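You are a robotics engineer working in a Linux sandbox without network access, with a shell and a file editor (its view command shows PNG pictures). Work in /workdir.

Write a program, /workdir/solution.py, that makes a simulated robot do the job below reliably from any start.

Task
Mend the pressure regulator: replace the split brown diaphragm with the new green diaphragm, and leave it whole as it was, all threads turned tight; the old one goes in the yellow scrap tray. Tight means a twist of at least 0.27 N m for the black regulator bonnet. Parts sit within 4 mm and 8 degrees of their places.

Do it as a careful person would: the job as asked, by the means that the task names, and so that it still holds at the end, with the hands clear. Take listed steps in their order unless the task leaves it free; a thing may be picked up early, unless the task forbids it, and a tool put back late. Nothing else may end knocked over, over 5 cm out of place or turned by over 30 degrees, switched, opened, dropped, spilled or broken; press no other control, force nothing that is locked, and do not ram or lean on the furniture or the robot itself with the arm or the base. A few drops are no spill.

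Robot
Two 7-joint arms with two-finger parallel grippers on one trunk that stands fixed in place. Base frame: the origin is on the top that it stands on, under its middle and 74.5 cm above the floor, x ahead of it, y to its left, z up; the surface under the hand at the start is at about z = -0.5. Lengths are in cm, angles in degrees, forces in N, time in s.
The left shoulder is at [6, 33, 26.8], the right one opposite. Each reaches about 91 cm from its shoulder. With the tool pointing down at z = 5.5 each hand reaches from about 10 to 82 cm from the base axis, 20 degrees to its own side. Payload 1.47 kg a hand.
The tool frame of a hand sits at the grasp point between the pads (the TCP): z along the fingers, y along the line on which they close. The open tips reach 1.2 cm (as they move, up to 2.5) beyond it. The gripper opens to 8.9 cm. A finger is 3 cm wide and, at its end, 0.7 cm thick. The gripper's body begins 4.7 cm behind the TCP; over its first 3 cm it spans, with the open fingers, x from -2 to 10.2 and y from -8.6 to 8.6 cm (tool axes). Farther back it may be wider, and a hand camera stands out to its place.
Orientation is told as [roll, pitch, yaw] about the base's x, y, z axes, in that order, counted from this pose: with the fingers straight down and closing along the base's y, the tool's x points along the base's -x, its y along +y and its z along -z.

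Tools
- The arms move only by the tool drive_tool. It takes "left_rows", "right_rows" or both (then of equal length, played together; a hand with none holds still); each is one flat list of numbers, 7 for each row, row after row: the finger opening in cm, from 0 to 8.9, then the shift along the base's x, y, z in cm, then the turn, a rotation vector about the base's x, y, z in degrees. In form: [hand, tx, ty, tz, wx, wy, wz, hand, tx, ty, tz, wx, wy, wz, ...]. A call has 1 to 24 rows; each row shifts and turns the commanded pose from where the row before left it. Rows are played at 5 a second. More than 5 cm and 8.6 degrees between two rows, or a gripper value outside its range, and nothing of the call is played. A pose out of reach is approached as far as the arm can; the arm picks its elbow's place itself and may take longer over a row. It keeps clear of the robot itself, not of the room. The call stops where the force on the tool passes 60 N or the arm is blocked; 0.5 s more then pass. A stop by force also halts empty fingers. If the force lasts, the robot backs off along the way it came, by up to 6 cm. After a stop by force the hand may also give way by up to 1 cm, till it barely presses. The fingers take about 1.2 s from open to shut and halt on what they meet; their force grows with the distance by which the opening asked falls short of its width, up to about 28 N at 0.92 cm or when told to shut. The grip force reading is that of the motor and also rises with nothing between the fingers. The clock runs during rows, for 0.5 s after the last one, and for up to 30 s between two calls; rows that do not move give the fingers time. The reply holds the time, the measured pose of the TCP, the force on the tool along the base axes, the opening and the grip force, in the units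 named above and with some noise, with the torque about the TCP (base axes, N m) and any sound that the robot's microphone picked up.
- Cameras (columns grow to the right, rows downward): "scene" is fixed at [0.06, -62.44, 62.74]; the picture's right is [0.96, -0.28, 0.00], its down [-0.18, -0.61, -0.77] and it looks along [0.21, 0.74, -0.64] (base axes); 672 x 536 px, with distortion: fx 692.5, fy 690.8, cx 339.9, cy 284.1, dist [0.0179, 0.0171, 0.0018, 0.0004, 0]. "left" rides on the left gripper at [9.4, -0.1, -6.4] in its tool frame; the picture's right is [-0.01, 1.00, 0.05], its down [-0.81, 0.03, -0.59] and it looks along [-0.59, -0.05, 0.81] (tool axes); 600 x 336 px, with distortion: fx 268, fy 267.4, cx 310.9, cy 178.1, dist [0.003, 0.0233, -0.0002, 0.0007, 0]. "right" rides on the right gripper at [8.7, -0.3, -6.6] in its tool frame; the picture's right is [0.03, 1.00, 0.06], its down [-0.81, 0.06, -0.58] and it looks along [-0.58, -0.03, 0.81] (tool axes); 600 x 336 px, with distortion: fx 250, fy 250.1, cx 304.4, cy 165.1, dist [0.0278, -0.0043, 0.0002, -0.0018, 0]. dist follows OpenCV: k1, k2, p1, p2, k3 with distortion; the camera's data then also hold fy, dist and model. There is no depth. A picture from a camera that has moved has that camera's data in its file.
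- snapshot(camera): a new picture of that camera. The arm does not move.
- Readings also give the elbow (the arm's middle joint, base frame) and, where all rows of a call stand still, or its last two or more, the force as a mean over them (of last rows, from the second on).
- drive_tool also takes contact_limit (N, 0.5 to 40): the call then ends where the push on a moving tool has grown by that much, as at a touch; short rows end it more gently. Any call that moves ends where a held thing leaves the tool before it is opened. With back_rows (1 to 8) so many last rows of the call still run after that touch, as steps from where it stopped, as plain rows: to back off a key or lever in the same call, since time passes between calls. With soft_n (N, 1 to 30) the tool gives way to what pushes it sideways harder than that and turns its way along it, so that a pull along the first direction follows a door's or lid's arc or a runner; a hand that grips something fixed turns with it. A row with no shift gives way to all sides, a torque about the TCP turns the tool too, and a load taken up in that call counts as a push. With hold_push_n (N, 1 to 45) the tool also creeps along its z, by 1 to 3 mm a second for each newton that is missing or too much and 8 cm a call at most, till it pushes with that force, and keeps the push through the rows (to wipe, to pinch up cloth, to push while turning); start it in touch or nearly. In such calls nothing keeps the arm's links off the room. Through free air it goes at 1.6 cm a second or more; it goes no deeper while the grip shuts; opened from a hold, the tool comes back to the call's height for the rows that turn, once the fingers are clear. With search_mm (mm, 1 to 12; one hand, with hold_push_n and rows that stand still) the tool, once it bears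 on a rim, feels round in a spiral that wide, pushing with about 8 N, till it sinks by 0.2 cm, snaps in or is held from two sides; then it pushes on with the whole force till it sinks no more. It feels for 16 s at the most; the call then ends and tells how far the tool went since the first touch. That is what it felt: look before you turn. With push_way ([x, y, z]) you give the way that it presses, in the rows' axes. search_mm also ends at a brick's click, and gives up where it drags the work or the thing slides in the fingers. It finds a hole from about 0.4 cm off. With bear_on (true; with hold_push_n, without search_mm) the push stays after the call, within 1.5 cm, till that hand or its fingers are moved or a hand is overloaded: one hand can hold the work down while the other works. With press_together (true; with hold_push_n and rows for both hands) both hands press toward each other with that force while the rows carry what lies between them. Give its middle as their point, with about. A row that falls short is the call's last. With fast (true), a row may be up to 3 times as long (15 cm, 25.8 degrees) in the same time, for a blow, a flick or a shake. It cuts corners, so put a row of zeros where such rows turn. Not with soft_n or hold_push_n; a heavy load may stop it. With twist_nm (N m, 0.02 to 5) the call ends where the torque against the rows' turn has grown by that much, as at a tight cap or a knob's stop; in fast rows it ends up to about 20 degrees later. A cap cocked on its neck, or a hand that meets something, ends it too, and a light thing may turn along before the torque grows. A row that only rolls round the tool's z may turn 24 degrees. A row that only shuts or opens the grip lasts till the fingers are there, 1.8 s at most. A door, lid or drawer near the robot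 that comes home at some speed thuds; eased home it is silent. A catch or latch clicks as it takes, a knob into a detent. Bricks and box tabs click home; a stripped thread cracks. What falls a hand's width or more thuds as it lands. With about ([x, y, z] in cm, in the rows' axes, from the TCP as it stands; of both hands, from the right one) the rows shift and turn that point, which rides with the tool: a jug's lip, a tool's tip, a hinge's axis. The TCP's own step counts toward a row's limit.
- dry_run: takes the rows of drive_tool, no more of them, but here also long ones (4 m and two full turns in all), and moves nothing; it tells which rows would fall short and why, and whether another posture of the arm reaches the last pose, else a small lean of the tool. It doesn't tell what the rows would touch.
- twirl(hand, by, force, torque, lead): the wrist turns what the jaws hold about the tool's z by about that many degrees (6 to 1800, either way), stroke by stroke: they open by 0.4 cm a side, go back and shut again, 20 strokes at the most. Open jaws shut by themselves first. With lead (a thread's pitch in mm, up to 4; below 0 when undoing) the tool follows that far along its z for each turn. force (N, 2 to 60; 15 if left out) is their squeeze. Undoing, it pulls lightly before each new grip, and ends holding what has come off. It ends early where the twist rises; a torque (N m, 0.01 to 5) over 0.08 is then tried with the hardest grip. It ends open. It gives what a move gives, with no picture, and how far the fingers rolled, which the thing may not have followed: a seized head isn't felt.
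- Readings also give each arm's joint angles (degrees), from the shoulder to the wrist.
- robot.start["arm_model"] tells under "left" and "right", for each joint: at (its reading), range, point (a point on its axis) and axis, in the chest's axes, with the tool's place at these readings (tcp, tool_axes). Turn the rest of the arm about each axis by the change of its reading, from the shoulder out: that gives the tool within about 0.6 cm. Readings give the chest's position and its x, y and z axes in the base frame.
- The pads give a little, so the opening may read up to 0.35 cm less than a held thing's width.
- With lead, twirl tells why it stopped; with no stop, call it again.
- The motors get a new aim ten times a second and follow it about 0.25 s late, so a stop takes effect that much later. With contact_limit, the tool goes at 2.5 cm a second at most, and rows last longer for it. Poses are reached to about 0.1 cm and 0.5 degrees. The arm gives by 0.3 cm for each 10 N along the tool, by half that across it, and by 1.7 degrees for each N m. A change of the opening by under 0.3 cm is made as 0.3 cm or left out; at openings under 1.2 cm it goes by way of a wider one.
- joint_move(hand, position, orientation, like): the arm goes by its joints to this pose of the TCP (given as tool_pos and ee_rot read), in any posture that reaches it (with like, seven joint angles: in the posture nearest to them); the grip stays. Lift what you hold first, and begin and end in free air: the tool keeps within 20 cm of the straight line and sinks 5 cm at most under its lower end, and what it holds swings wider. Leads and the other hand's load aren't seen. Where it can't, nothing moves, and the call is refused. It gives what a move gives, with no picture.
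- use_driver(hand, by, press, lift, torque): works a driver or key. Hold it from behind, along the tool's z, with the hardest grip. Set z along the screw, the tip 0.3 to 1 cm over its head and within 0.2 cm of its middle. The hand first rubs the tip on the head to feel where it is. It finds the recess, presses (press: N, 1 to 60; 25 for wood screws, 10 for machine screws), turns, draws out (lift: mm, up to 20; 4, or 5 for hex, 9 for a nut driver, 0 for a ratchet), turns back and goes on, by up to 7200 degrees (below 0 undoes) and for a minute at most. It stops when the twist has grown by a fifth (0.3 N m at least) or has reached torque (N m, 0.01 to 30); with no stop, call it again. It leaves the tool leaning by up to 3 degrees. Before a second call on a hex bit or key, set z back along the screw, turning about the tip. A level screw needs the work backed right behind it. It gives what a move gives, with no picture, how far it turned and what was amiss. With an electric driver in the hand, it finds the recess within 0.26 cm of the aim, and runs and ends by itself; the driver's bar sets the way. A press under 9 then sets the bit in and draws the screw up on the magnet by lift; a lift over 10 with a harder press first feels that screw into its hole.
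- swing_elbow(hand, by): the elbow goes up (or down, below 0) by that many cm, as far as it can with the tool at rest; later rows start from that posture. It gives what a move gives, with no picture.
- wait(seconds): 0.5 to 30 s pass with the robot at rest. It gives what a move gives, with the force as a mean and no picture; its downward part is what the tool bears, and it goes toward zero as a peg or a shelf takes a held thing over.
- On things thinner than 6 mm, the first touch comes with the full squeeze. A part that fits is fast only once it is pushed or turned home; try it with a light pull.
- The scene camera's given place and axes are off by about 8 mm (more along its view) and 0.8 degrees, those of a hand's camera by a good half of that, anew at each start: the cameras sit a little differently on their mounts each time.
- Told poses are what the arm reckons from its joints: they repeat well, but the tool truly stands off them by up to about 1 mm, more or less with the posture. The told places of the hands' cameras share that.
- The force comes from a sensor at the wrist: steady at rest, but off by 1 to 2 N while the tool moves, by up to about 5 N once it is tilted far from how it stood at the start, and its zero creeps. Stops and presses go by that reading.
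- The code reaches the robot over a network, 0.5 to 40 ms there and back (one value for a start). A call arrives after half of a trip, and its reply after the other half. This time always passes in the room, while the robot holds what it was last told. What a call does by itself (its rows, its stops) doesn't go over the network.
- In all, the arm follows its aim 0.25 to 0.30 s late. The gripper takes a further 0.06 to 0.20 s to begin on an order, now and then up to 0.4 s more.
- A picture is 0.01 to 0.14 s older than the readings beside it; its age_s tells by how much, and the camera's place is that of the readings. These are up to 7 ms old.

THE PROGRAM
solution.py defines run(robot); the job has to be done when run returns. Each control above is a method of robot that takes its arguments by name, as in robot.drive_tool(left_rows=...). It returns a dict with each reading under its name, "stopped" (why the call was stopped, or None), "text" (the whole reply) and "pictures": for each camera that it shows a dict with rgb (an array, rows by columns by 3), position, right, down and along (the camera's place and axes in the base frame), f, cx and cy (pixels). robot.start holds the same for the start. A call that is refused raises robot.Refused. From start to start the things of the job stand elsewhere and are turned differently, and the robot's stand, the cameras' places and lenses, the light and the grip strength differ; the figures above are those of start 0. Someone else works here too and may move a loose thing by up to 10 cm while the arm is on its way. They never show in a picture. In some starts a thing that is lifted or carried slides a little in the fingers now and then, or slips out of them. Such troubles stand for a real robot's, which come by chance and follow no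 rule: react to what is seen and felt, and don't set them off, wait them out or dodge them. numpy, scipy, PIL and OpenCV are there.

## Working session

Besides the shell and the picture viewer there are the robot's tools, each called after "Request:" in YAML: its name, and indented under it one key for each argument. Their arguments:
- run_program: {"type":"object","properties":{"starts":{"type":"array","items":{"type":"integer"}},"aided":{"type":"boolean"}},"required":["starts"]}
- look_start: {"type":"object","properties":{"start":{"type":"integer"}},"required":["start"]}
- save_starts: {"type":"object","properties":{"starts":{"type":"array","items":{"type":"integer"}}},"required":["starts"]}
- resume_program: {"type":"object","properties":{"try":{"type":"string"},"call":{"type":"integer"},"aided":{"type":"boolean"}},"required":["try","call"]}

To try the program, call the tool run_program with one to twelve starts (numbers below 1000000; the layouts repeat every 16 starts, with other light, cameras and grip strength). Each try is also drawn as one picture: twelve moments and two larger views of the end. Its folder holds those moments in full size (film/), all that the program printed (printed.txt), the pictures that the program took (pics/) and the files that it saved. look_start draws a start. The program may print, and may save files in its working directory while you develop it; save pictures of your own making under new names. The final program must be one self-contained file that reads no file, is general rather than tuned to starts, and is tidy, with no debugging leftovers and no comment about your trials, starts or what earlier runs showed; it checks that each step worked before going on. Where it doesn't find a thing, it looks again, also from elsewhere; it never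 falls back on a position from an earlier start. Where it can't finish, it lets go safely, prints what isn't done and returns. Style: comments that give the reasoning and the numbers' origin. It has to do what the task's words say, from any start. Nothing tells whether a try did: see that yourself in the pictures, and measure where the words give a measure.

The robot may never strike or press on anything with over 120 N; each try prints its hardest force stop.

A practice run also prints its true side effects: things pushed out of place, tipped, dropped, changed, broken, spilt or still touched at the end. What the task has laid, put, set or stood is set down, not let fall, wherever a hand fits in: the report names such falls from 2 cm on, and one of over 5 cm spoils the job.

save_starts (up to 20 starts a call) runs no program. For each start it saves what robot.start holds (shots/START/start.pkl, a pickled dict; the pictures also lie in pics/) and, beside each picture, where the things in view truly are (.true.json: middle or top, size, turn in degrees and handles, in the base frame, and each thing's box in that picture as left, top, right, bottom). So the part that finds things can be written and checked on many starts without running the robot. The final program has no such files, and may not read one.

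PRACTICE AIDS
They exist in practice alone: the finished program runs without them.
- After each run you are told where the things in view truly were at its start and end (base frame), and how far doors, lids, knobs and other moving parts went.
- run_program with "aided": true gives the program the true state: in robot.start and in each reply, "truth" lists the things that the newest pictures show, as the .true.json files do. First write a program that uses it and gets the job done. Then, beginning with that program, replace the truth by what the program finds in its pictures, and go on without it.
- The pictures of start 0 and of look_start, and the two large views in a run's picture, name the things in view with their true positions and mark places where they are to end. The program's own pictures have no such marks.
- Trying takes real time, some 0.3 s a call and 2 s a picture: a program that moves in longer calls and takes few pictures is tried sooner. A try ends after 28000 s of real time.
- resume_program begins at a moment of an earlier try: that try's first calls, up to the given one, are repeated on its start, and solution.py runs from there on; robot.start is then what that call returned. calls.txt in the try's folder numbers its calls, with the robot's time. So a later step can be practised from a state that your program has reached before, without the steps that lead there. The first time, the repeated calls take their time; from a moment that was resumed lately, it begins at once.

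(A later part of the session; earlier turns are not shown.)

```bash
cd /workdir && cat c1_see.py
```

```text
"""Replace the diaphragm of a pressure regulator.

The regulator is a stack of round parts on one upright axis: diaphragm, slip
ring, spring, spring seat with its thrust bearing, and the screwed bonnet with
its red cap. One arm takes the stack down onto the mat, lays the old diaphragm
in the tray and builds the stack up again on the new one.

Each step is chosen from where the parts were last seen, so a part that slips or
is moved by someone is simply found again and dealt with from where it lies.

Lengths are in cm, angles in degrees, forces in N and twists in N m.
"""
from collections import namedtuple
from contextlib import suppress
from functools import cached_property, partial
from itertools import islice, product

import cv2
import numpy as np
from scipy import ndimage
from scipy.optimize import least_squares, minimize
from scipy.spatial import Delaunay, cKDTree
from scipy.spatial.transform import Rotation

UP = np.array([0.0, 0.0, 1.0])


class Snag(Exception):
    """A step did not work out. After another look it may be tried again."""


def unit(v):
    return v / np.linalg.norm(v, axis=-1, keepdims=True)


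def wrap(angle):
    return (angle + 180) % 360 - 180


def sin(angle):
    return np.sin(np.radians(angle))


def cos(angle):
    return np.cos(np.radians(angle))


def heading(v):
    return np.degrees(np.arctan2(v[1], v[0]))


def tilt(axis):
    return np.degrees(np.arccos(np.clip(axis[2], -1, 1)))


def direction(towards, tilted=90):
    return np.array([sin(tilted) * cos(towards), sin(tilted) * sin(towards), cos(tilted)])


def apart(a, b):
    """Distance as seen from above."""
    return np.linalg.norm(np.asarray(a)[..., :2] - np.asarray(b)[..., :2], axis=-1)


def at_height(point, z):
    return np.array([point[0], point[1], z], float)


def frame(axis, towards=(0.6, 0.7, 0.3)):
    """Rows x, y, z of a frame with z along the axis and x on the side of `towards`."""
    y = unit(np.cross(axis, towards) + 1e-9)
    return np.array([np.cross(y, axis), y, axis])


def circle(radius, z, spacing):
    angles = np.linspace(0, 360, int(2 * np.pi * radius / spacing) + 4, endpoint=False)
    return np.c_[radius * cos(angles), radius * sin(angles), np.full(len(angles), z)]


def block(x, y, z, spacing=0.4):
    """Points that fill the box with these three ranges."""
    axes = [np.linspace(a, b, int((b - a) / spacing) + 2) for a, b in (x, y, z)]
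    return np.stack(np.meshgrid(*axes), -1).reshape(-1, 3)


# ------------------------------------------------------------------ pictures

# Colours as regions of a = ln(R/G), b = ln(G/B), which shadows leave alone. With
# the white balanced, (a, b) is near (1.05, 0.15) for the cap, (-0.75, 0.35) for
# the green rubber, (0.3, 0.3) for the brown, (0.2, 1.05) for spring and tray and
# (0.1, 0.4) for brass. The limits lie about half way to grey.
COLOURS = {
    "red": lambda a, b: (a > 0.55) & (b < 0.7 * a),
    "green": lambda a, b: (a < -0.25) & (b - a > 0.55) & (b > 0),
    "brown": lambda a, b: (a > 0.13) & (a < 0.7) & (a > 0.55 * b) & (b > 0.05),
    "yellow": lambda a, b, least=0.55: (b > least) & (abs(a - 0.18 * b) < 0.2),
    "brass": lambda a, b: (b > 0.17) & (b < 0.75) & (abs(a - 0.2 * b) < 0.15),
    "grey": lambda a, b: (abs(a - 0.03) < 0.14) & (abs(b - 0.06) < 0.2),
    "black": lambda a, b: (abs(a) < 0.2) & (abs(b) < 0.2),
}


class View:
    """One picture, freed of distortion, and the camera that took it."""

    def __init__(self, picture, error=np.zeros(6), white=np.ones(3)):
        self.focal = np.array([picture["f"], picture.get("fy", picture["f"])], float)
        self.centre = np.array([picture["cx"], picture["cy"]], float)
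        self.size = np.array(picture["rgb"].shape[1::-1])
        lens = np.vstack([np.c_[np.diag(self.focal), self.centre], UP])
        maps = cv2.initUndistortRectifyMap(
            lens, np.array(picture.get("dist", np.zeros(5)), float), None, lens,
            tuple(self.size), cv2.CV_32FC1)
        self.rgb = cv2.remap(np.float32(picture["rgb"] / white), *maps, cv2.INTER_LINEAR,
                             borderMode=cv2.BORDER_REPLICATE)
        self.told_eye = np.array(picture["position"], float)
        self.told_axes = np.array([picture[k] for k in ("right", "down", "along")], float)
        self.correct(error)
        self.masks = {}

    def correct(self, error):
        """Allow for the camera's mounting error: a shift and a turn in its own axes."""
        self.eye = self.told_eye + error[:3] @ self.told_axes
        self.axes = Rotation.from_rotvec(error[3:], degrees=True).as_matrix() @ self.told_axes
        return self

    def pixels(self, points):
        q = (points - self.eye) @ self.axes.T
        return q[..., :2] / np.maximum(q[..., 2:], 0.1) * self.focal + self.centre

    def shows(self, points, margin=0):
        px = self.pixels(points)
        return ((px >= margin) & (px <= self.size - 1 - margin)).all(-1)

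    def rays(self, px):
        return unit((px - self.centre) / self.focal @ self.axes[:2] + self.axes[2])

    def on_level(self, px, z):
        ray = self.rays(px)
        return self.eye + ray * (z - self.eye[2]) / ray[..., 2:]

    def pixels_per_cm(self, point):
        return self.focal[0] / max((point - self.eye) @ self.axes[2], 1)

    def sample(self, image, points):
        """The image's values where the points fall; 0 outside of it."""
        return ndimage.map_coordinates(
            image, np.moveaxis(self.pixels(points)[..., ::-1], -1, 0), order=1)

    @cached_property
    def hues(self):
        """The two log ratios that COLOURS is made of; the 3 calms the grain of black."""
        r, g, b = cv2.split(np.log(cv2.GaussianBlur(self.rgb, (0, 0), 0.8) + 3))
        return r - g, g - b

    @cached_property
    def pale(self):
        """Clearly lighter than the surroundings, which tells white and steel from black."""
        grey = np.uint8(self.rgb.mean(2).clip(0, 255))
        return grey > 1.15 * cv2.medianBlur(grey, 41) + 4

    @cached_property
    def dark(self):
        return self.rgb[..., 1] < 0.6 * self.rgb.mean()

    def mask(self, colour):
        if colour not in self.masks:
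            mask = COLOURS[colour](*self.hues)
            if colour == "grey":
                mask &= self.pale
            elif colour == "black":
                mask &= self.dark
            elif colour == "brass":  # the blurred border of anything yellow has the same hue
                cores = cv2.erode(np.uint8(self.mask("yellow")), np.ones((7, 7)))
                mask &= cv2.dilate(cores, np.ones((11, 11))) == 0
            self.masks[colour] = mask
        return self.masks[colour]

    def forget_unchanged(self, colour, earlier, table):
        """Keep of a colour only what was not yet there in an earlier picture from this place."""
        ground = self.on_level(np.indices(self.size).T, table)
        before = np.dstack([earlier.sample(channel, ground) for channel in cv2.split(earlier.rgb)])
        change = cv2.GaussianBlur(np.log((self.rgb + 10) / (before + 10)), (0, 0), 1.2)
        change -= cv2.blur(change, (61, 61))  # exposure and the arms' shadows change widely
        self.masks[colour] = self.mask(colour) & ndimage.binary_dilation(abs(change).max(2) > 0.15)

    def blobs(self, colour):
        """(middle, length, breadth), in pixels, of each patch of this colour."""
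        mask = cv2.morphologyEx(np.uint8(self.mask(colour)), cv2.MORPH_CLOSE, np.ones((3, 3)))
        rims, family = cv2.findContours(mask, cv2.RETR_CCOMP, cv2.CHAIN_APPROX_SIMPLE)
        boxes = [cv2.minAreaRect(rim) for i, rim in enumerate(rims) if family[0, i, 3] < 0]
        return [(np.array(middle), max(sides) + 1, min(sides) + 1)
                for middle, sides, _ in boxes if min(sides) >= 2]

    @cached_property
    def edges(self):
        """Edges as complex numbers: the angle is twice the gradient's, so that light on
        dark and dark on light count alike, and the size is near 1 on any edge that
        stands out of the grain, whatever the light."""
        image = cv2.GaussianBlur(self.rgb, (0, 0), 0.7)
        grey = image.mean(2, keepdims=True)
        image = grey + 2 * (image - grey)  # a change of colour says more than one of shade
        slope = cv2.Sobel(image, cv2.CV_32F, 1, 0) + 1j * cv2.Sobel(image, cv2.CV_32F, 0, 1)
        power = np.float32((abs(slope) ** 2).sum(2))
        strongest = cv2.dilate(power, np.ones((5, 5)))
        return np.complex64((slope ** 2).sum(2) / (strongest + 6 * np.median(power) + 1))

    @cached_property
    def soft_edges(self):
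        """Blurred edges, which draw in an outline from a few pixels off."""
        return 2 * ndimage.gaussian_filter(self.edges, 1.8)

    def trace(self, points, tangents):
        """For each point of an outline, the weight that makes an edge along it count +1."""
        along = (self.pixels(points + 0.01 * tangents) - self.pixels(points)) @ [1, 1j]
        weights = -np.conj(along ** 2) / (abs(along) + 1e-12)
        return weights / abs(weights).sum()

    def match(self, points, tangents):
        """Roughly the share of an outline that lies on edges; near 0 on clutter."""
        return float((self.sample(self.edges, points) * self.trace(points, tangents)).real.sum())

    def slide(self, points, tangents, reach, soft=False):
        """The shift in pixels, up to `reach` each way, that suits an outline best, and its match."""
        reach = int(reach) + 1
        edges = np.pad(self.soft_edges if soft else self.edges, 2 * reach)
        shown = self.shows(points, -reach)
        total = np.zeros((2 * reach + 1,) * 2, np.complex64)
        for (u, v), weight in zip(np.int32(self.pixels(points[shown]).round()),
                                  np.complex64(self.trace(points, tangents)[shown])):
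            total += weight * edges[v + reach:v + 3 * reach + 1, u + reach:u + 3 * reach + 1]
        row, column = np.unravel_index(total.real.argmax(), total.shape)
        return np.array([column, row]) - reach, float(total.real.max())


def crossing(views, pixels, near):
    """The point nearest to one ray from each view; `near` settles what they leave open."""
    left, right = 1e-3 * np.eye(3), 1e-3 * near
    for view, px in zip(views, pixels):
        across = np.eye(3) - np.outer(view.rays(px), view.rays(px))
        left, right = left + across, right + across @ view.eye
    return np.linalg.solve(left, right)


# --------------------------------------------------------------------- parts

# A part's pose is the middle of its underside and the direction of its axis.
Pose = namedtuple("Pose", "foot axis")

# The parts' forms, measured in close pictures of a regulator whose cap tops out at 12.8 cm.
# All lengths scale with that height.
#   tiers       (top, lower radius, upper radius) from the foot up
#   bore        radius of the hole through it
#   paints      each tier's colour, where it has a telling one
#   patch       the colour that it is spotted by, that colour's height on it, and its size
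#   seat        height of its foot above the table when it is in its place
#   play        half the height above that at which it lands if it misses its way in
#   grips       (width, opening to ask, lowest, highest): where the pads may hold it, the first
#               from above, the last when it has fallen over. 0.9 under the width is the full
#               squeeze; there is less of it where the jaws would bite on a narrower cap or
#               bearing if the part slid down, and where they would fold up the rubber.
#   rests       the tilts at which it lies still on a flat top
#   good_match  between what the part matches by in plain view and what clutter reaches
Form = namedtuple("Form", "tiers bore paints patch seat play grips rests good_match")
DIAPHRAGM = Form(
    tiers=[(0.25, 1.83, 1.83), (0.35, 1.02, 1.02), (1.45, 0.55, 0.55)], bore=0,
    paints=["green", "brass", "brass"], patch=("green", 0.25, 3.6), seat=5.3, play=0.2,
    grips=[(1.1, 0.25, 0.6, 1.5), (3.68, 3.15, 0, 0.25)], rests=(0, 137, 180), good_match=0.42)
FORMS = {
    "old diaphragm": DIAPHRAGM._replace(
        paints=["brown", "brass", "brass"], patch=("brown", 0.25, 3.6)),
    "new diaphragm": DIAPHRAGM,
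    "slip ring": Form(
        tiers=[(1.05, 1.82, 1.82)], bore=1.44,
        paints=["grey"], patch=("grey", 0.7, 3.6), seat=5.5, play=0.3,
        grips=[(3.68, 2.75, 0.4, 1.0)], rests=(0, 90), good_match=0.5),
    "spring": Form(
        tiers=[(3.2, 0.92, 0.92)], bore=0.61,
        paints=["yellow"], patch=("yellow", 1.6, 3.0), seat=5.65, play=0.5,
        grips=[(1.92, 1.0, 1.65, 3.3), (1.92, 1.0, 1.4, 2.6)], rests=(0, 90), good_match=0.45),
    "spring seat": Form(
        tiers=[(0.65, 0.55, 0.55), (1.35, 1.12, 1.12), (1.62, 0.92, 0.92), (1.88, 0.92, 0.92),
               (2.15, 0.92, 0.92), (3.4, 0.35, 0.35)], bore=0,
        paints=["brass", "brass", None, None, None, "brass"], patch=("brass", 1.6, 2.3),
        seat=8.4, play=0.35, grips=[(2.24, 1.84, 0.7, 1.4)], rests=(0, 49, 103), good_match=0.3),
    "bonnet": Form(
        tiers=[(2.0, 2.45, 2.45), (2.9, 2.45, 1.74), (6.3, 1.74, 1.74), (8.12, 1.35, 1.35)], bore=0,
        paints=["black", "black", "black", "red"], patch=("red", 7.3, 2.9),
        seat=4.7, play=1.4,  # it lands on its thread, up to 1.15 above its seat
        grips=[(3.5, 2.75, 3.9, 6.3)], rests=(0, 99), good_match=0.42),
}
# The cap on its own. Its edge is chamfered, so the outline ends just under its top.
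CAP = Form(tiers=[(1.8, 1.35, 1.35)], bore=0, paints=["red"], patch=("red", 1.0, 2.9), seat=11.02,
           play=0, grips=[], rests=(0,), good_match=0.65)


def best_of(fits):
    """Of (match, pose) pairs, the one that matches best."""
    return max(fits, key=lambda fit: fit[0])


class Part:
    """A solid of revolution, and where it was last seen."""

    def __init__(self, name, form, scale):
        self.name, self.paints, self.colour = name, form.paints, form.patch[0]
        self.rests, self.good_match, self.play = form.rests, form.good_match, form.play
        tiers = scale * np.array(form.tiers)
        self.tiers = np.c_[np.r_[0, tiers[:-1, 0]], tiers]
        self.height, self.radius = tiers[-1, 0], tiers[:, 1].max()
        self.bore, self.seat = scale * form.bore, scale * form.seat
        self.patch_height, self.patch_size = scale * np.array(form.patch[1:])
        self.grips = scale * np.array(form.grips)
        self.profile = self.tiers[:, :2].ravel(), self.tiers[:, 2:].ravel()
        rims = set(zip(*self.profile))
        if self.bore:
            rims |= {(0, self.bore), (self.height, self.bore)}
        self.rims = np.vstack([circle(r, z, 0.2) for z, r in sorted(rims)])
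        self.tier_rims = [np.vstack([circle(lower, bottom, 0.3), circle(upper, top, 0.3)])
                          for bottom, top, lower, upper in self.tiers]
        self.pose = None

    def middle(self, pose=None):
        foot, axis = pose or self.pose
        return foot + axis * self.height / 2

    def around(self, middle, axis):
        """The pose with this middle. Either end of a plain tube serves as its foot."""
        if self.bore and axis[2] < 0:
            axis = -axis
        return Pose(middle - axis * self.height / 2, axis)

    def surface(self, pose):
        heights = np.linspace(0, self.height, int(self.height / 0.4) + 2)
        rings = [circle(np.interp(z, *self.profile), z, 0.4) for z in heights]
        return pose.foot + np.vstack(rings + [self.rims]) @ frame(pose.axis)

    def top(self):
        return self.surface(self.pose)[:, 2].max()

    def outline(self, pose, view):
        """Points on the rims and flanks that the camera sees, with their tangents."""
        axes = frame(pose.axis, view.eye - pose.foot)
        eye = axes @ (view.eye - pose.foot)
        points, tangents = [self.rims], [unit(np.cross(UP, self.rims))]
        for bottom, top, lower, upper in self.tiers:
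            slope = (upper - lower) / (top - bottom)
            x = (lower + slope * (eye[2] - bottom)) / max(eye[0], 1e-6)  # where sight grazes it
            if abs(x) < 1:
                z = np.arange(bottom + 0.1, top, 0.2)
                r = lower + slope * (z - bottom)
                for y in np.sqrt(1 - x * x) * np.array([1, -1]):
                    points.append(np.c_[r * x, r * y, z])
                    tangents.append(np.tile([slope * x, slope * y, 1], (len(z), 1)))
        points, tangents = np.vstack(points), np.vstack(tangents)
        steps = np.geomspace(0.08, self.height + 2 * self.radius, 28)[:, None]
        sight = points[:, None] + unit(eye - points)[:, None] * steps
        r = np.hypot(sight[..., 0], sight[..., 1])
        hidden = ((r > self.bore) & (r < np.interp(sight[..., 2], *self.profile, 0, 0) - 0.01)).any(1)
        return pose.foot + points[~hidden] @ axes, tangents[~hidden] @ axes

    def match(self, pose, view):
        """How well the picture shows the part in this pose, by its edges and its colours."""
        edges, colours = view.match(*self.outline(pose, view)), self.overlap(pose, view)[1]
        return np.sqrt(max(edges, 0) * max(colours, 0))

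    def overlap(self, pose, view, reach=0):
        """The shift in pixels, up to `reach` each way, at which the part's painted silhouette
        covers its colours in the picture best, and how well: 1 is all of them and no more."""
        middle, axes = self.middle(pose), frame(pose.axis)
        margin = int(0.5 * view.pixels_per_cm(middle)) + 1
        half = int(margin * (2.3 * np.hypot(self.radius, self.height / 2) + 1))

        def draw(canvas, points, value):
            px = view.pixels(pose.foot + points @ axes) - view.pixels(middle) + half
            return cv2.fillConvexPoly(canvas, cv2.convexHull(np.int32(px.round())), value)

        canvas = np.zeros((2 * half + 1,) * 2, np.uint8)
        from_eye = abs(self.tiers[:, :2].mean(1) - (view.eye - pose.foot) @ pose.axis)
        for k in np.argsort(-from_eye):
            draw(canvas, self.tier_rims[k], 1 + self.paints.index(self.paints[k]))
        whole = canvas > 0
        if self.bore:
            mouths = [draw(0 * canvas, circle(self.bore, z, 0.3), 1) for z in (0, self.height)]
            canvas[np.logical_and(*mouths)] = 0
        # A geometric mean over the colours, by area: none may be missing, and none unexplained.
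        unpainted = [k + 1 for k, paint in enumerate(self.paints) if not paint]
        logs, area = 0, 1 + 2 * np.isin(canvas, unpainted).sum()
        for colour in filter(None, set(self.paints)):
            drawn = np.float32(canvas == 1 + self.paints.index(colour))
            around = np.maximum(cv2.dilate(drawn, np.ones((3, 3)), iterations=margin), whole)
            seen = cv2.getRectSubPix(np.uint8(view.mask(colour)), (2 * (half + int(reach)) + 1,) * 2,
                                     tuple(view.pixels(middle)), patchType=cv2.CV_32F)
            shared = cv2.matchTemplate(seen, drawn, cv2.TM_CCORR)
            total = drawn.sum() + cv2.matchTemplate(seen, around, cv2.TM_CCORR)
            logs += total * np.log(np.maximum(2 * shared / (total + 1), 0.01))
            area = area + total
        _, best, _, where = cv2.minMaxLoc(np.exp(logs / area))
        return np.array(where) - int(reach), best

    def slide(self, pose, views, reach, by="edges"):
        """Shift a pose by up to `reach` to where it fits best in each view, going by
        "edges", "soft edges" or "colours"."""
        middle, pixels = self.middle(pose), []
        for view in views:
            span = reach * view.pixels_per_cm(middle)
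            shift, _ = (self.overlap(pose, view, span) if by == "colours" else
                        view.slide(*self.outline(pose, view), span, by == "soft edges"))
            pixels.append(view.pixels(middle) + shift)
        if len(views) == 1:
            return self.around(views[0].on_level(pixels[0], middle[2]), pose.axis)
        return self.around(crossing(views, pixels, middle), pose.axis)

    def refine(self, pose, views, shifts=np.eye(3), turns=np.zeros((0, 3))):
        """Fit a nearly right pose to a fraction of a pixel, moving it along `shifts` and about
        `turns` only. Returns the match in the poorest view, and the pose."""
        turns = turns / max(self.radius, self.height / 2)
        for soft in (True, False, False) if len(turns) else (False, False):
            middle = self.middle(pose)
            outlines = [self.outline(pose, view) for view in views]
            weights = [view.trace(*outline) for view, outline in zip(views, outlines)]

            def motion(x):
                return x[:len(shifts)] @ shifts, cv2.Rodrigues(x[len(shifts):] @ turns)[0]

            def misfit(x):
                shift, turn = motion(x)
                return -sum(
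                    (weight @ view.sample(view.soft_edges if soft else view.edges,
                                          (points - middle) @ turn.T + middle + shift)).real
                    for view, (points, _), weight in zip(views, outlines, weights))

            count = len(shifts) + len(turns)
            simplex = np.eye(count + 1, count, -1) * (0.2 if soft else 0.08)
            best = minimize(misfit, simplex[0], method="Nelder-Mead",
                            options={"initial_simplex": simplex, "xatol": 0.005, "fatol": 0.002})
            shift, turn = motion(best.x)
            pose = self.around(middle + shift, turn @ pose.axis)
        return min(self.match(pose, view) for view in views), pose

    def fit_any_way_up(self, patch, views, possible, rivals=()):
        """The best match and pose, `rivals` included, for a part whose coloured patch is near
        this point. Its colours tell the rough pose, even on shiny metal; its edges the exact one."""
        def overlap(pose):
            return np.mean([self.overlap(pose, view)[1] for view in views])

        axes = [direction(towards, tilted) for tilted in range(0, 91 if self.bore else 181, 18)
                for towards in np.linspace(0, 360, int(20 * sin(tilted)) + 1, endpoint=False)]
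        poses = [self.slide(Pose(patch - axis * self.patch_height, axis), views, 1.6, "colours")
                 for axis in axes]
        guesses = poses[:1]  # upright, and the best few that differ by 30 degrees or more
        for pose in sorted(poses, key=overlap, reverse=True):
            if len(guesses) < 7 and all(pose.axis @ guess.axis < cos(30) for guess in guesses[1:]):
                guesses.append(pose)
        fits = [self.refine(self.slide(pose, views, 0.3), views, turns=frame(pose.axis)[:2])
                for pose in guesses]
        return max((fit for fit in (*fits, *rivals) if possible(fit[1])), default=(0, poses[0]),
                   key=lambda fit: fit[0] + overlap(fit[1]))

    def locate(self, pose, views, possible):
        """The best match and pose for a part that is thought to be within 1.5 cm of this one.
        `possible` tells whether it can be in a pose at all."""
        starts = [self.slide(pose, views, 1.5),
                  self.slide(self.slide(pose, views, 1.5, "colours"), views, 0.3)]
        match, fitted = self.refine(best_of(self.refine(start, views) for start in starts)[1],
                                    views, turns=frame(pose.axis)[:2])
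        if match < self.good_match + 0.17 or tilt(fitted.axis) > 10:
            patch = pose.foot + pose.axis * self.patch_height
            match, fitted = self.fit_any_way_up(patch, views, possible, [(match, fitted)])
        # The tilt is the least sure thing about a fit, so one that the part can rest at
        # is taken wherever it suits the pictures nearly as well.
        rest = min(self.rests, key=lambda rest: abs(tilt(fitted.axis) - rest))
        resting = self.around(self.middle(fitted), direction(heading(fitted.axis), rest))
        resting = self.refine(self.slide(resting, views, 0.3), views, turns=UP[None])
        match, fitted = resting if resting[0] > 0.88 * match else (match, fitted)
        return match * possible(fitted), fitted

    def leads(self, views, heights, slack):
        """Places where patches of this part's colour and size line up between the views,
        to within `slack`, best agreed first."""
        sightings = []
        for i, view in enumerate(views):
            for (px, length, breadth), z in product(view.blobs(self.colour), heights):
                point = view.on_level(px, z)
                size = self.patch_size * view.pixels_per_cm(point)
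                if 0.5 * size < length < 1.9 * size and breadth > 0.12 * size:
                    sightings.append((i, point, view.rays(px)))
        if not sightings:
            return []
        source, points, rays = map(np.array, zip(*sightings))
        votes = -1e-3 * points[:, 2]  # of equals the lowest: things lie on the table
        for i in set(source):
            misses = np.cross((points - views[i].eye)[:, None], np.unique(rays[source == i], axis=0))
            votes += np.exp(-(misses ** 2).sum(-1).min(1) / slack ** 2)
        leads = []
        for k in np.argsort(-votes):
            if all(np.linalg.norm(np.cross(lead - points[k], rays[k])) > 1.5 for _, lead in leads):
                leads.append((votes[k], points[k]))
        return leads
```

```bash
cd /workdir && cat c2_arm.py
```

```text
# ----------------------------------------------------------------------- arms

BASES = {"left": np.array([6.0, 33.0, 0.0]), "right": np.array([6.0, -33.0, 0.0])}
UPPER_ARM, FOREARM = 29.77, 35.12  # shoulder to elbow to wrist, from the arm model
HIGH = 37.0  # the leaflets, the tallest things here, stand under 30 cm high
WIDE_OPEN = 8.9
# The wrist's twist is counted from where the camera is on the side of the arm's own base.
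# The last joint ends 5 degrees short of that either way; this range keeps well off it.
TWISTS = range(30, 331, 15)
# With the fingertips on the table, the camera meets it beyond the first of these
# pitches, and the box opposite the camera beyond the second.
LOWEST_PITCH, HIGHEST_PITCH = -35, 66


def fingertip(opening):
    """How far the tips reach beyond the TCP: they swing on 5.5 cm links, from 1.2 wide
    open to 2.5 at an opening of 1.8."""
    return np.sqrt(5.5 ** 2 - (opening / 2 - 0.9) ** 2) - 3.0


class Stance(namedtuple("Stance", "position yaw pitch", defaults=[0])):
    """A pose of the hand. In its own axes the fingers point along -z and close along y,
    and the camera stands out towards -x."""

    @property
    def rotation(self):
        return Rotation.from_euler("yz", [self.pitch, self.yaw], degrees=True)

    @property
    def eye(self):
        """About where the camera is."""
        return self.position + self.rotation.apply((-9, 0, 6.5))

    def shifted(self, shift):
        return self._replace(position=self.position + shift)

    def at_height(self, z):
        return self._replace(position=at_height(self.position, z))

    def at_least(self, z):
        return self.at_height(max(z, self.position[2]))

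    def spheres(self, opening):
        """Centres and radii of balls that fill the hand, as measured in side views of it."""
        tip, pad = -fingertip(opening), opening / 2
        half = [(x, pad + 0.35, tip + z, 0.45) for x in (-1.1, 0, 1.1) for z in (0.45, 1.2)]
        half += [(x, pad + 0.7, tip + z, 0.8) for x in (-0.8, 0.8) for z in (2.3, 3.5)]
        half += [(0, pad + 1.8, tip + 5.2, 1.9), (0, pad + 2.8, tip + 7.2, 2.2),
                 (0, 2.8, 7.2, 2.8), (0, 1.5, 11, 4.6)]
        balls = np.vstack([half, np.array(half) * [1, -1, 1, 1], (0, 0, 7.2, 3),
                           (0, 0, 17, 6), (0, 0, 25, 7.5),  # wrist
                           (-9.8, 0, 7.2, 2.7), (-6.3, 0, 10, 2),  # camera and its bracket
                           (4.6, 0, 9.2, 2.5), (4.6, 0, 11.4, 2.5)])  # the box opposite
        return self.position + self.rotation.apply(balls[:, :3]), balls[:, 3]


class Arm:
    """One arm with its gripper and camera."""

    def __init__(self, robot, side):
        self.robot, self.side, self.base = robot, side, BASES[side]
        self.sign = 1 if side == "right" else -1  # the two are mirror images
        self.opening = WIDE_OPEN
        self.camera_error = np.zeros(6)
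        self.whites = [np.ones(3)]
        self.ready = self.stance_at((34, self.base[1], HIGH + 3), 35)  # ahead of its own shoulder
        self.read(robot.start)

    def read(self, reply):
        position, self.angles, self.force, self.torque, self.gap, self.joints = (
            np.array(reply[f"{self.side}_{name}"], float) for name in
            ("tool_pos", "ee_rot", "wrist_force", "wrist_torque", "finger_gap", "joint angles"))
        self.stance = Stance(position, self.angles[2], self.angles[1])
        self.flipped = max(abs(self.joints[[2, 4]])) > 90 or self.joints[5] < 0  # shoulder or wrist
        # Empty fingers that stand apart read 0.2 N at most; even bent rubber gives over 1 N.
        self.grip_force = reply[f"{self.side}_gripper_force"]
        self.gripping = self.grip_force > 0.6 and self.gap > 0.1

    def look(self):
        """A new picture. Its white is set by the fingers, which are a neutral black and always
        in view. They take on the tint of what is near, so all the pictures so far count."""
        picture = self.robot.snapshot(camera=self.side)["pictures"][self.side]
        view = View(picture)
        on_fingers = block((-1, 0.5), (-1, 1), (-0.5, 1.5))
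        on_fingers[:, 1] = np.copysign(self.gap / 2 + 0.3, on_fingers[:, 1])
        on_fingers = self.stance.position + self.stance.rotation.apply(on_fingers)
        u, v = np.int32(view.pixels(on_fingers).clip(0, view.size - 1)).T
        black = np.median(cv2.blur(view.rgb, (5, 5))[v, u], axis=0) + 3
        self.whites.append(black / black.mean())
        return View(picture, self.camera_error, np.median(self.whites, axis=0))

    def bearing(self, point):
        return heading(point - self.base)

    def twist(self, stance):
        return self.sign * (self.bearing(stance.position) - stance.yaw) % 360

    def stance_at(self, point, twist, pitch=0):
        point = np.array(point, float)
        return Stance(point, self.bearing(point) - self.sign * twist, pitch)

    def wrist(self, stance):
        """How far out from the shoulder and how far above it a stance puts the wrist joint."""
        flange = stance.position + stance.rotation.apply(24.7 * UP)
        return apart(flange, self.base) - 7.6, flange[2] - 26.8

    def overstretched(self, stance):
        return np.hypot(*self.wrist(stance)) > UPPER_ARM + FOREARM - 1

    def way(self, start, goal, step, turn_step=8.4):
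        """Stances from start to goal, turning the way round that the wrist allows."""
        shift, tip = goal.position - start.position, goal.pitch - start.pitch
        turn = (wrap(self.bearing(goal.position) - self.bearing(start.position))
                - self.sign * (self.twist(goal) - self.twist(start)))
        count = int(max(np.linalg.norm(shift) / step, np.hypot(turn, tip) / turn_step)) + 1
        return [Stance(start.position + k * shift, start.yaw + k * turn, start.pitch + k * tip)
                for k in np.linspace(0, 1, count + 1)]

    def rows(self, stances):
        """Rows through these stances. The first starts from the measured pose, so that it
        makes up for what the arm is off by."""
        position = self.stance.position
        rotation = Rotation.from_euler("xyz", self.angles, degrees=True)
        rows = []
        for stance in stances:
            turn = (stance.rotation * rotation.inv()).as_rotvec(degrees=True)
            rows.append([self.opening, *(stance.position - position), *turn])
            position, rotation = stance.position, stance.rotation
        return rows

    def play(self, rows, **limits):
        """Play rows; returns why they stopped early, or None."""
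        for first in range(0, len(rows), 24):
            flat = np.ravel(rows[first:first + 24]).astype(float).tolist()
            reply = self.robot.drive_tool(**{f"{self.side}_rows": flat}, **limits)
            self.read(reply)
            if reply["stopped"]:
                return reply["stopped"]
        return None

    def reaches(self, route):
        stances = [stance for start, goal in zip([self.stance] + route, route)
                   for stance in self.way(start, goal, 30, 75)[1:]]
        try:
            reply = self.robot.dry_run(**{f"{self.side}_rows": np.ravel(self.rows(stances)).tolist()})
        except self.robot.Refused:
            return False
        return "fall short" not in reply["text"]

    def move(self, goal, step=3.0, **limits):
        """Go through free air to a stance."""
        stopped = self.play(self.rows(self.way(self.stance, goal, step, 7.5)[1:]), **limits)
        if stopped or np.linalg.norm(self.stance.position - goal.position) > 0.6:
            raise Snag(stopped or "the arm fell short")

    def settle(self, goal):
        """Go to a stance close by, to within 0.25 mm; one move alone leaves up to 1 mm."""
        for _ in range(4):
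            self.move(goal, 0.5)
            if apart(self.stance.position, goal.position) < 0.025:
                break

    def touch(self, goal):
        """Creep towards a stance and tell whether something was met. A stop takes 0.3 s,
        which at this pace is 2 mm, or 6 N more."""
        rows = self.rows(self.way(self.stance, goal, 0.14)[1:])
        return bool(self.play(rows, contact_limit=2.5))

    def nudge(self, up=0.0, turn=0.0):
        """One small step, then two rows at rest, over which force and torque are averaged."""
        still = [self.opening, 0, 0, 0, 0, 0, 0]
        self.play([[self.opening, 0, 0, up, 0, 0, turn], still, still])

    def rises_freely(self, pull):
        """Lift by 8 mm in steps of 2 mm, each of which pulls 3 to 6 N harder at a thing that
        is caught. At more than this pull, the hand goes back down."""
        for steps in range(1, 5):
            self.nudge(up=0.2)
            if self.force[2] < -pull:
                self.nudge(up=-0.2 * steps)
                return False
        return True

    def roll(self, angle, step=24, **limits):
        """Turn the upright hand about its own axis, anticlockwise as seen from above."""
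        count = int(np.ceil(abs(angle) / step))
        return self.play([[self.opening, 0, 0, 0, 0, 0, angle / count]] * count, **limits)

    def set_opening(self, opening):
        self.opening = min(opening, WIDE_OPEN)
        self.play([[self.opening, 0, 0, 0, 0, 0, 0]])

    def raise_elbow(self):
        """Over many moves the elbow sags sideways, which shows in the third joint."""
        if abs(sin(self.joints[2])) > sin(30):
            with suppress(self.robot.Refused):
                self.read(self.robot.swing_elbow(hand=self.side, by=30))

    def swing_to(self, goal):
        """Go high through free air into the plain posture: elbow up, and all links in one
        upright plane. It leaves every joint the most room. From a flipped posture the hand may
        swing out by 20 cm, so near the wall it then keeps its posture and goes straight."""
        (out, up), upper, fore = self.wrist(goal), UPPER_ARM, FOREARM
        span = np.clip(np.hypot(out, up), fore - upper + 1, fore + upper - 1)
        elbow, lift = np.degrees(np.arccos([(upper ** 2 + fore ** 2 - span ** 2) / (2 * upper * fore),
                                            (upper ** 2 + span ** 2 - fore ** 2) / (2 * upper * span)]))
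        shoulder = heading((up, out)) - lift - 10.2  # 10.2 and 22.9: the links are cranked
        like = [self.sign * self.bearing(goal.position), shoulder, 0, 202.9 - elbow, 0,
                elbow - 22.9 - shoulder, self.twist(goal) - 180]
        if not self.flipped or max(self.stance.position[0], goal.position[0]) < 22:
            with suppress(self.robot.Refused):
                self.read(self.robot.joint_move(
                    hand=self.side, position=goal.position.tolist(),
                    orientation=[0.0, float(goal.pitch), float(wrap(goal.yaw))],
                    like=[float(angle) for angle in like]))
        self.move(goal)

    def unflip(self):
        """Reaching round things can flip the shoulder or the wrist over, which leaves their
        joints little room. That is undone high up beside the trunk, far from the wall."""
        if self.flipped:
            self.move(self.stance.at_least(HIGH), contact_limit=10)
            place = np.array([18, -10 * self.sign, HIGH + 8])
            self.play(self.rows(self.way(self.stance, self.stance_at(place, self.twist(self.stance)), 3)))
            with suppress(Snag):
                self.swing_to(self.stance_at(place, 180))

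    def way_back(self):
        """Stances on an arc from ahead of the shoulder to behind it, out of the other arm's way."""
        return [self.ready] + [self.stance_at(self.base + 30 * direction(-self.sign * angle) + z * UP, 90)
                               for angle, z in ((62, 50), (125, 60))]

    def come_forward(self):
        for stance in self.way_back()[1::-1]:
            self.swing_to(stance)

    def stand_back(self):
        self.move(self.stance.at_least(HIGH))
        self.move(self.ready, 4)
        self.raise_elbow()
        for stance in self.way_back():
            self.swing_to(stance)
```

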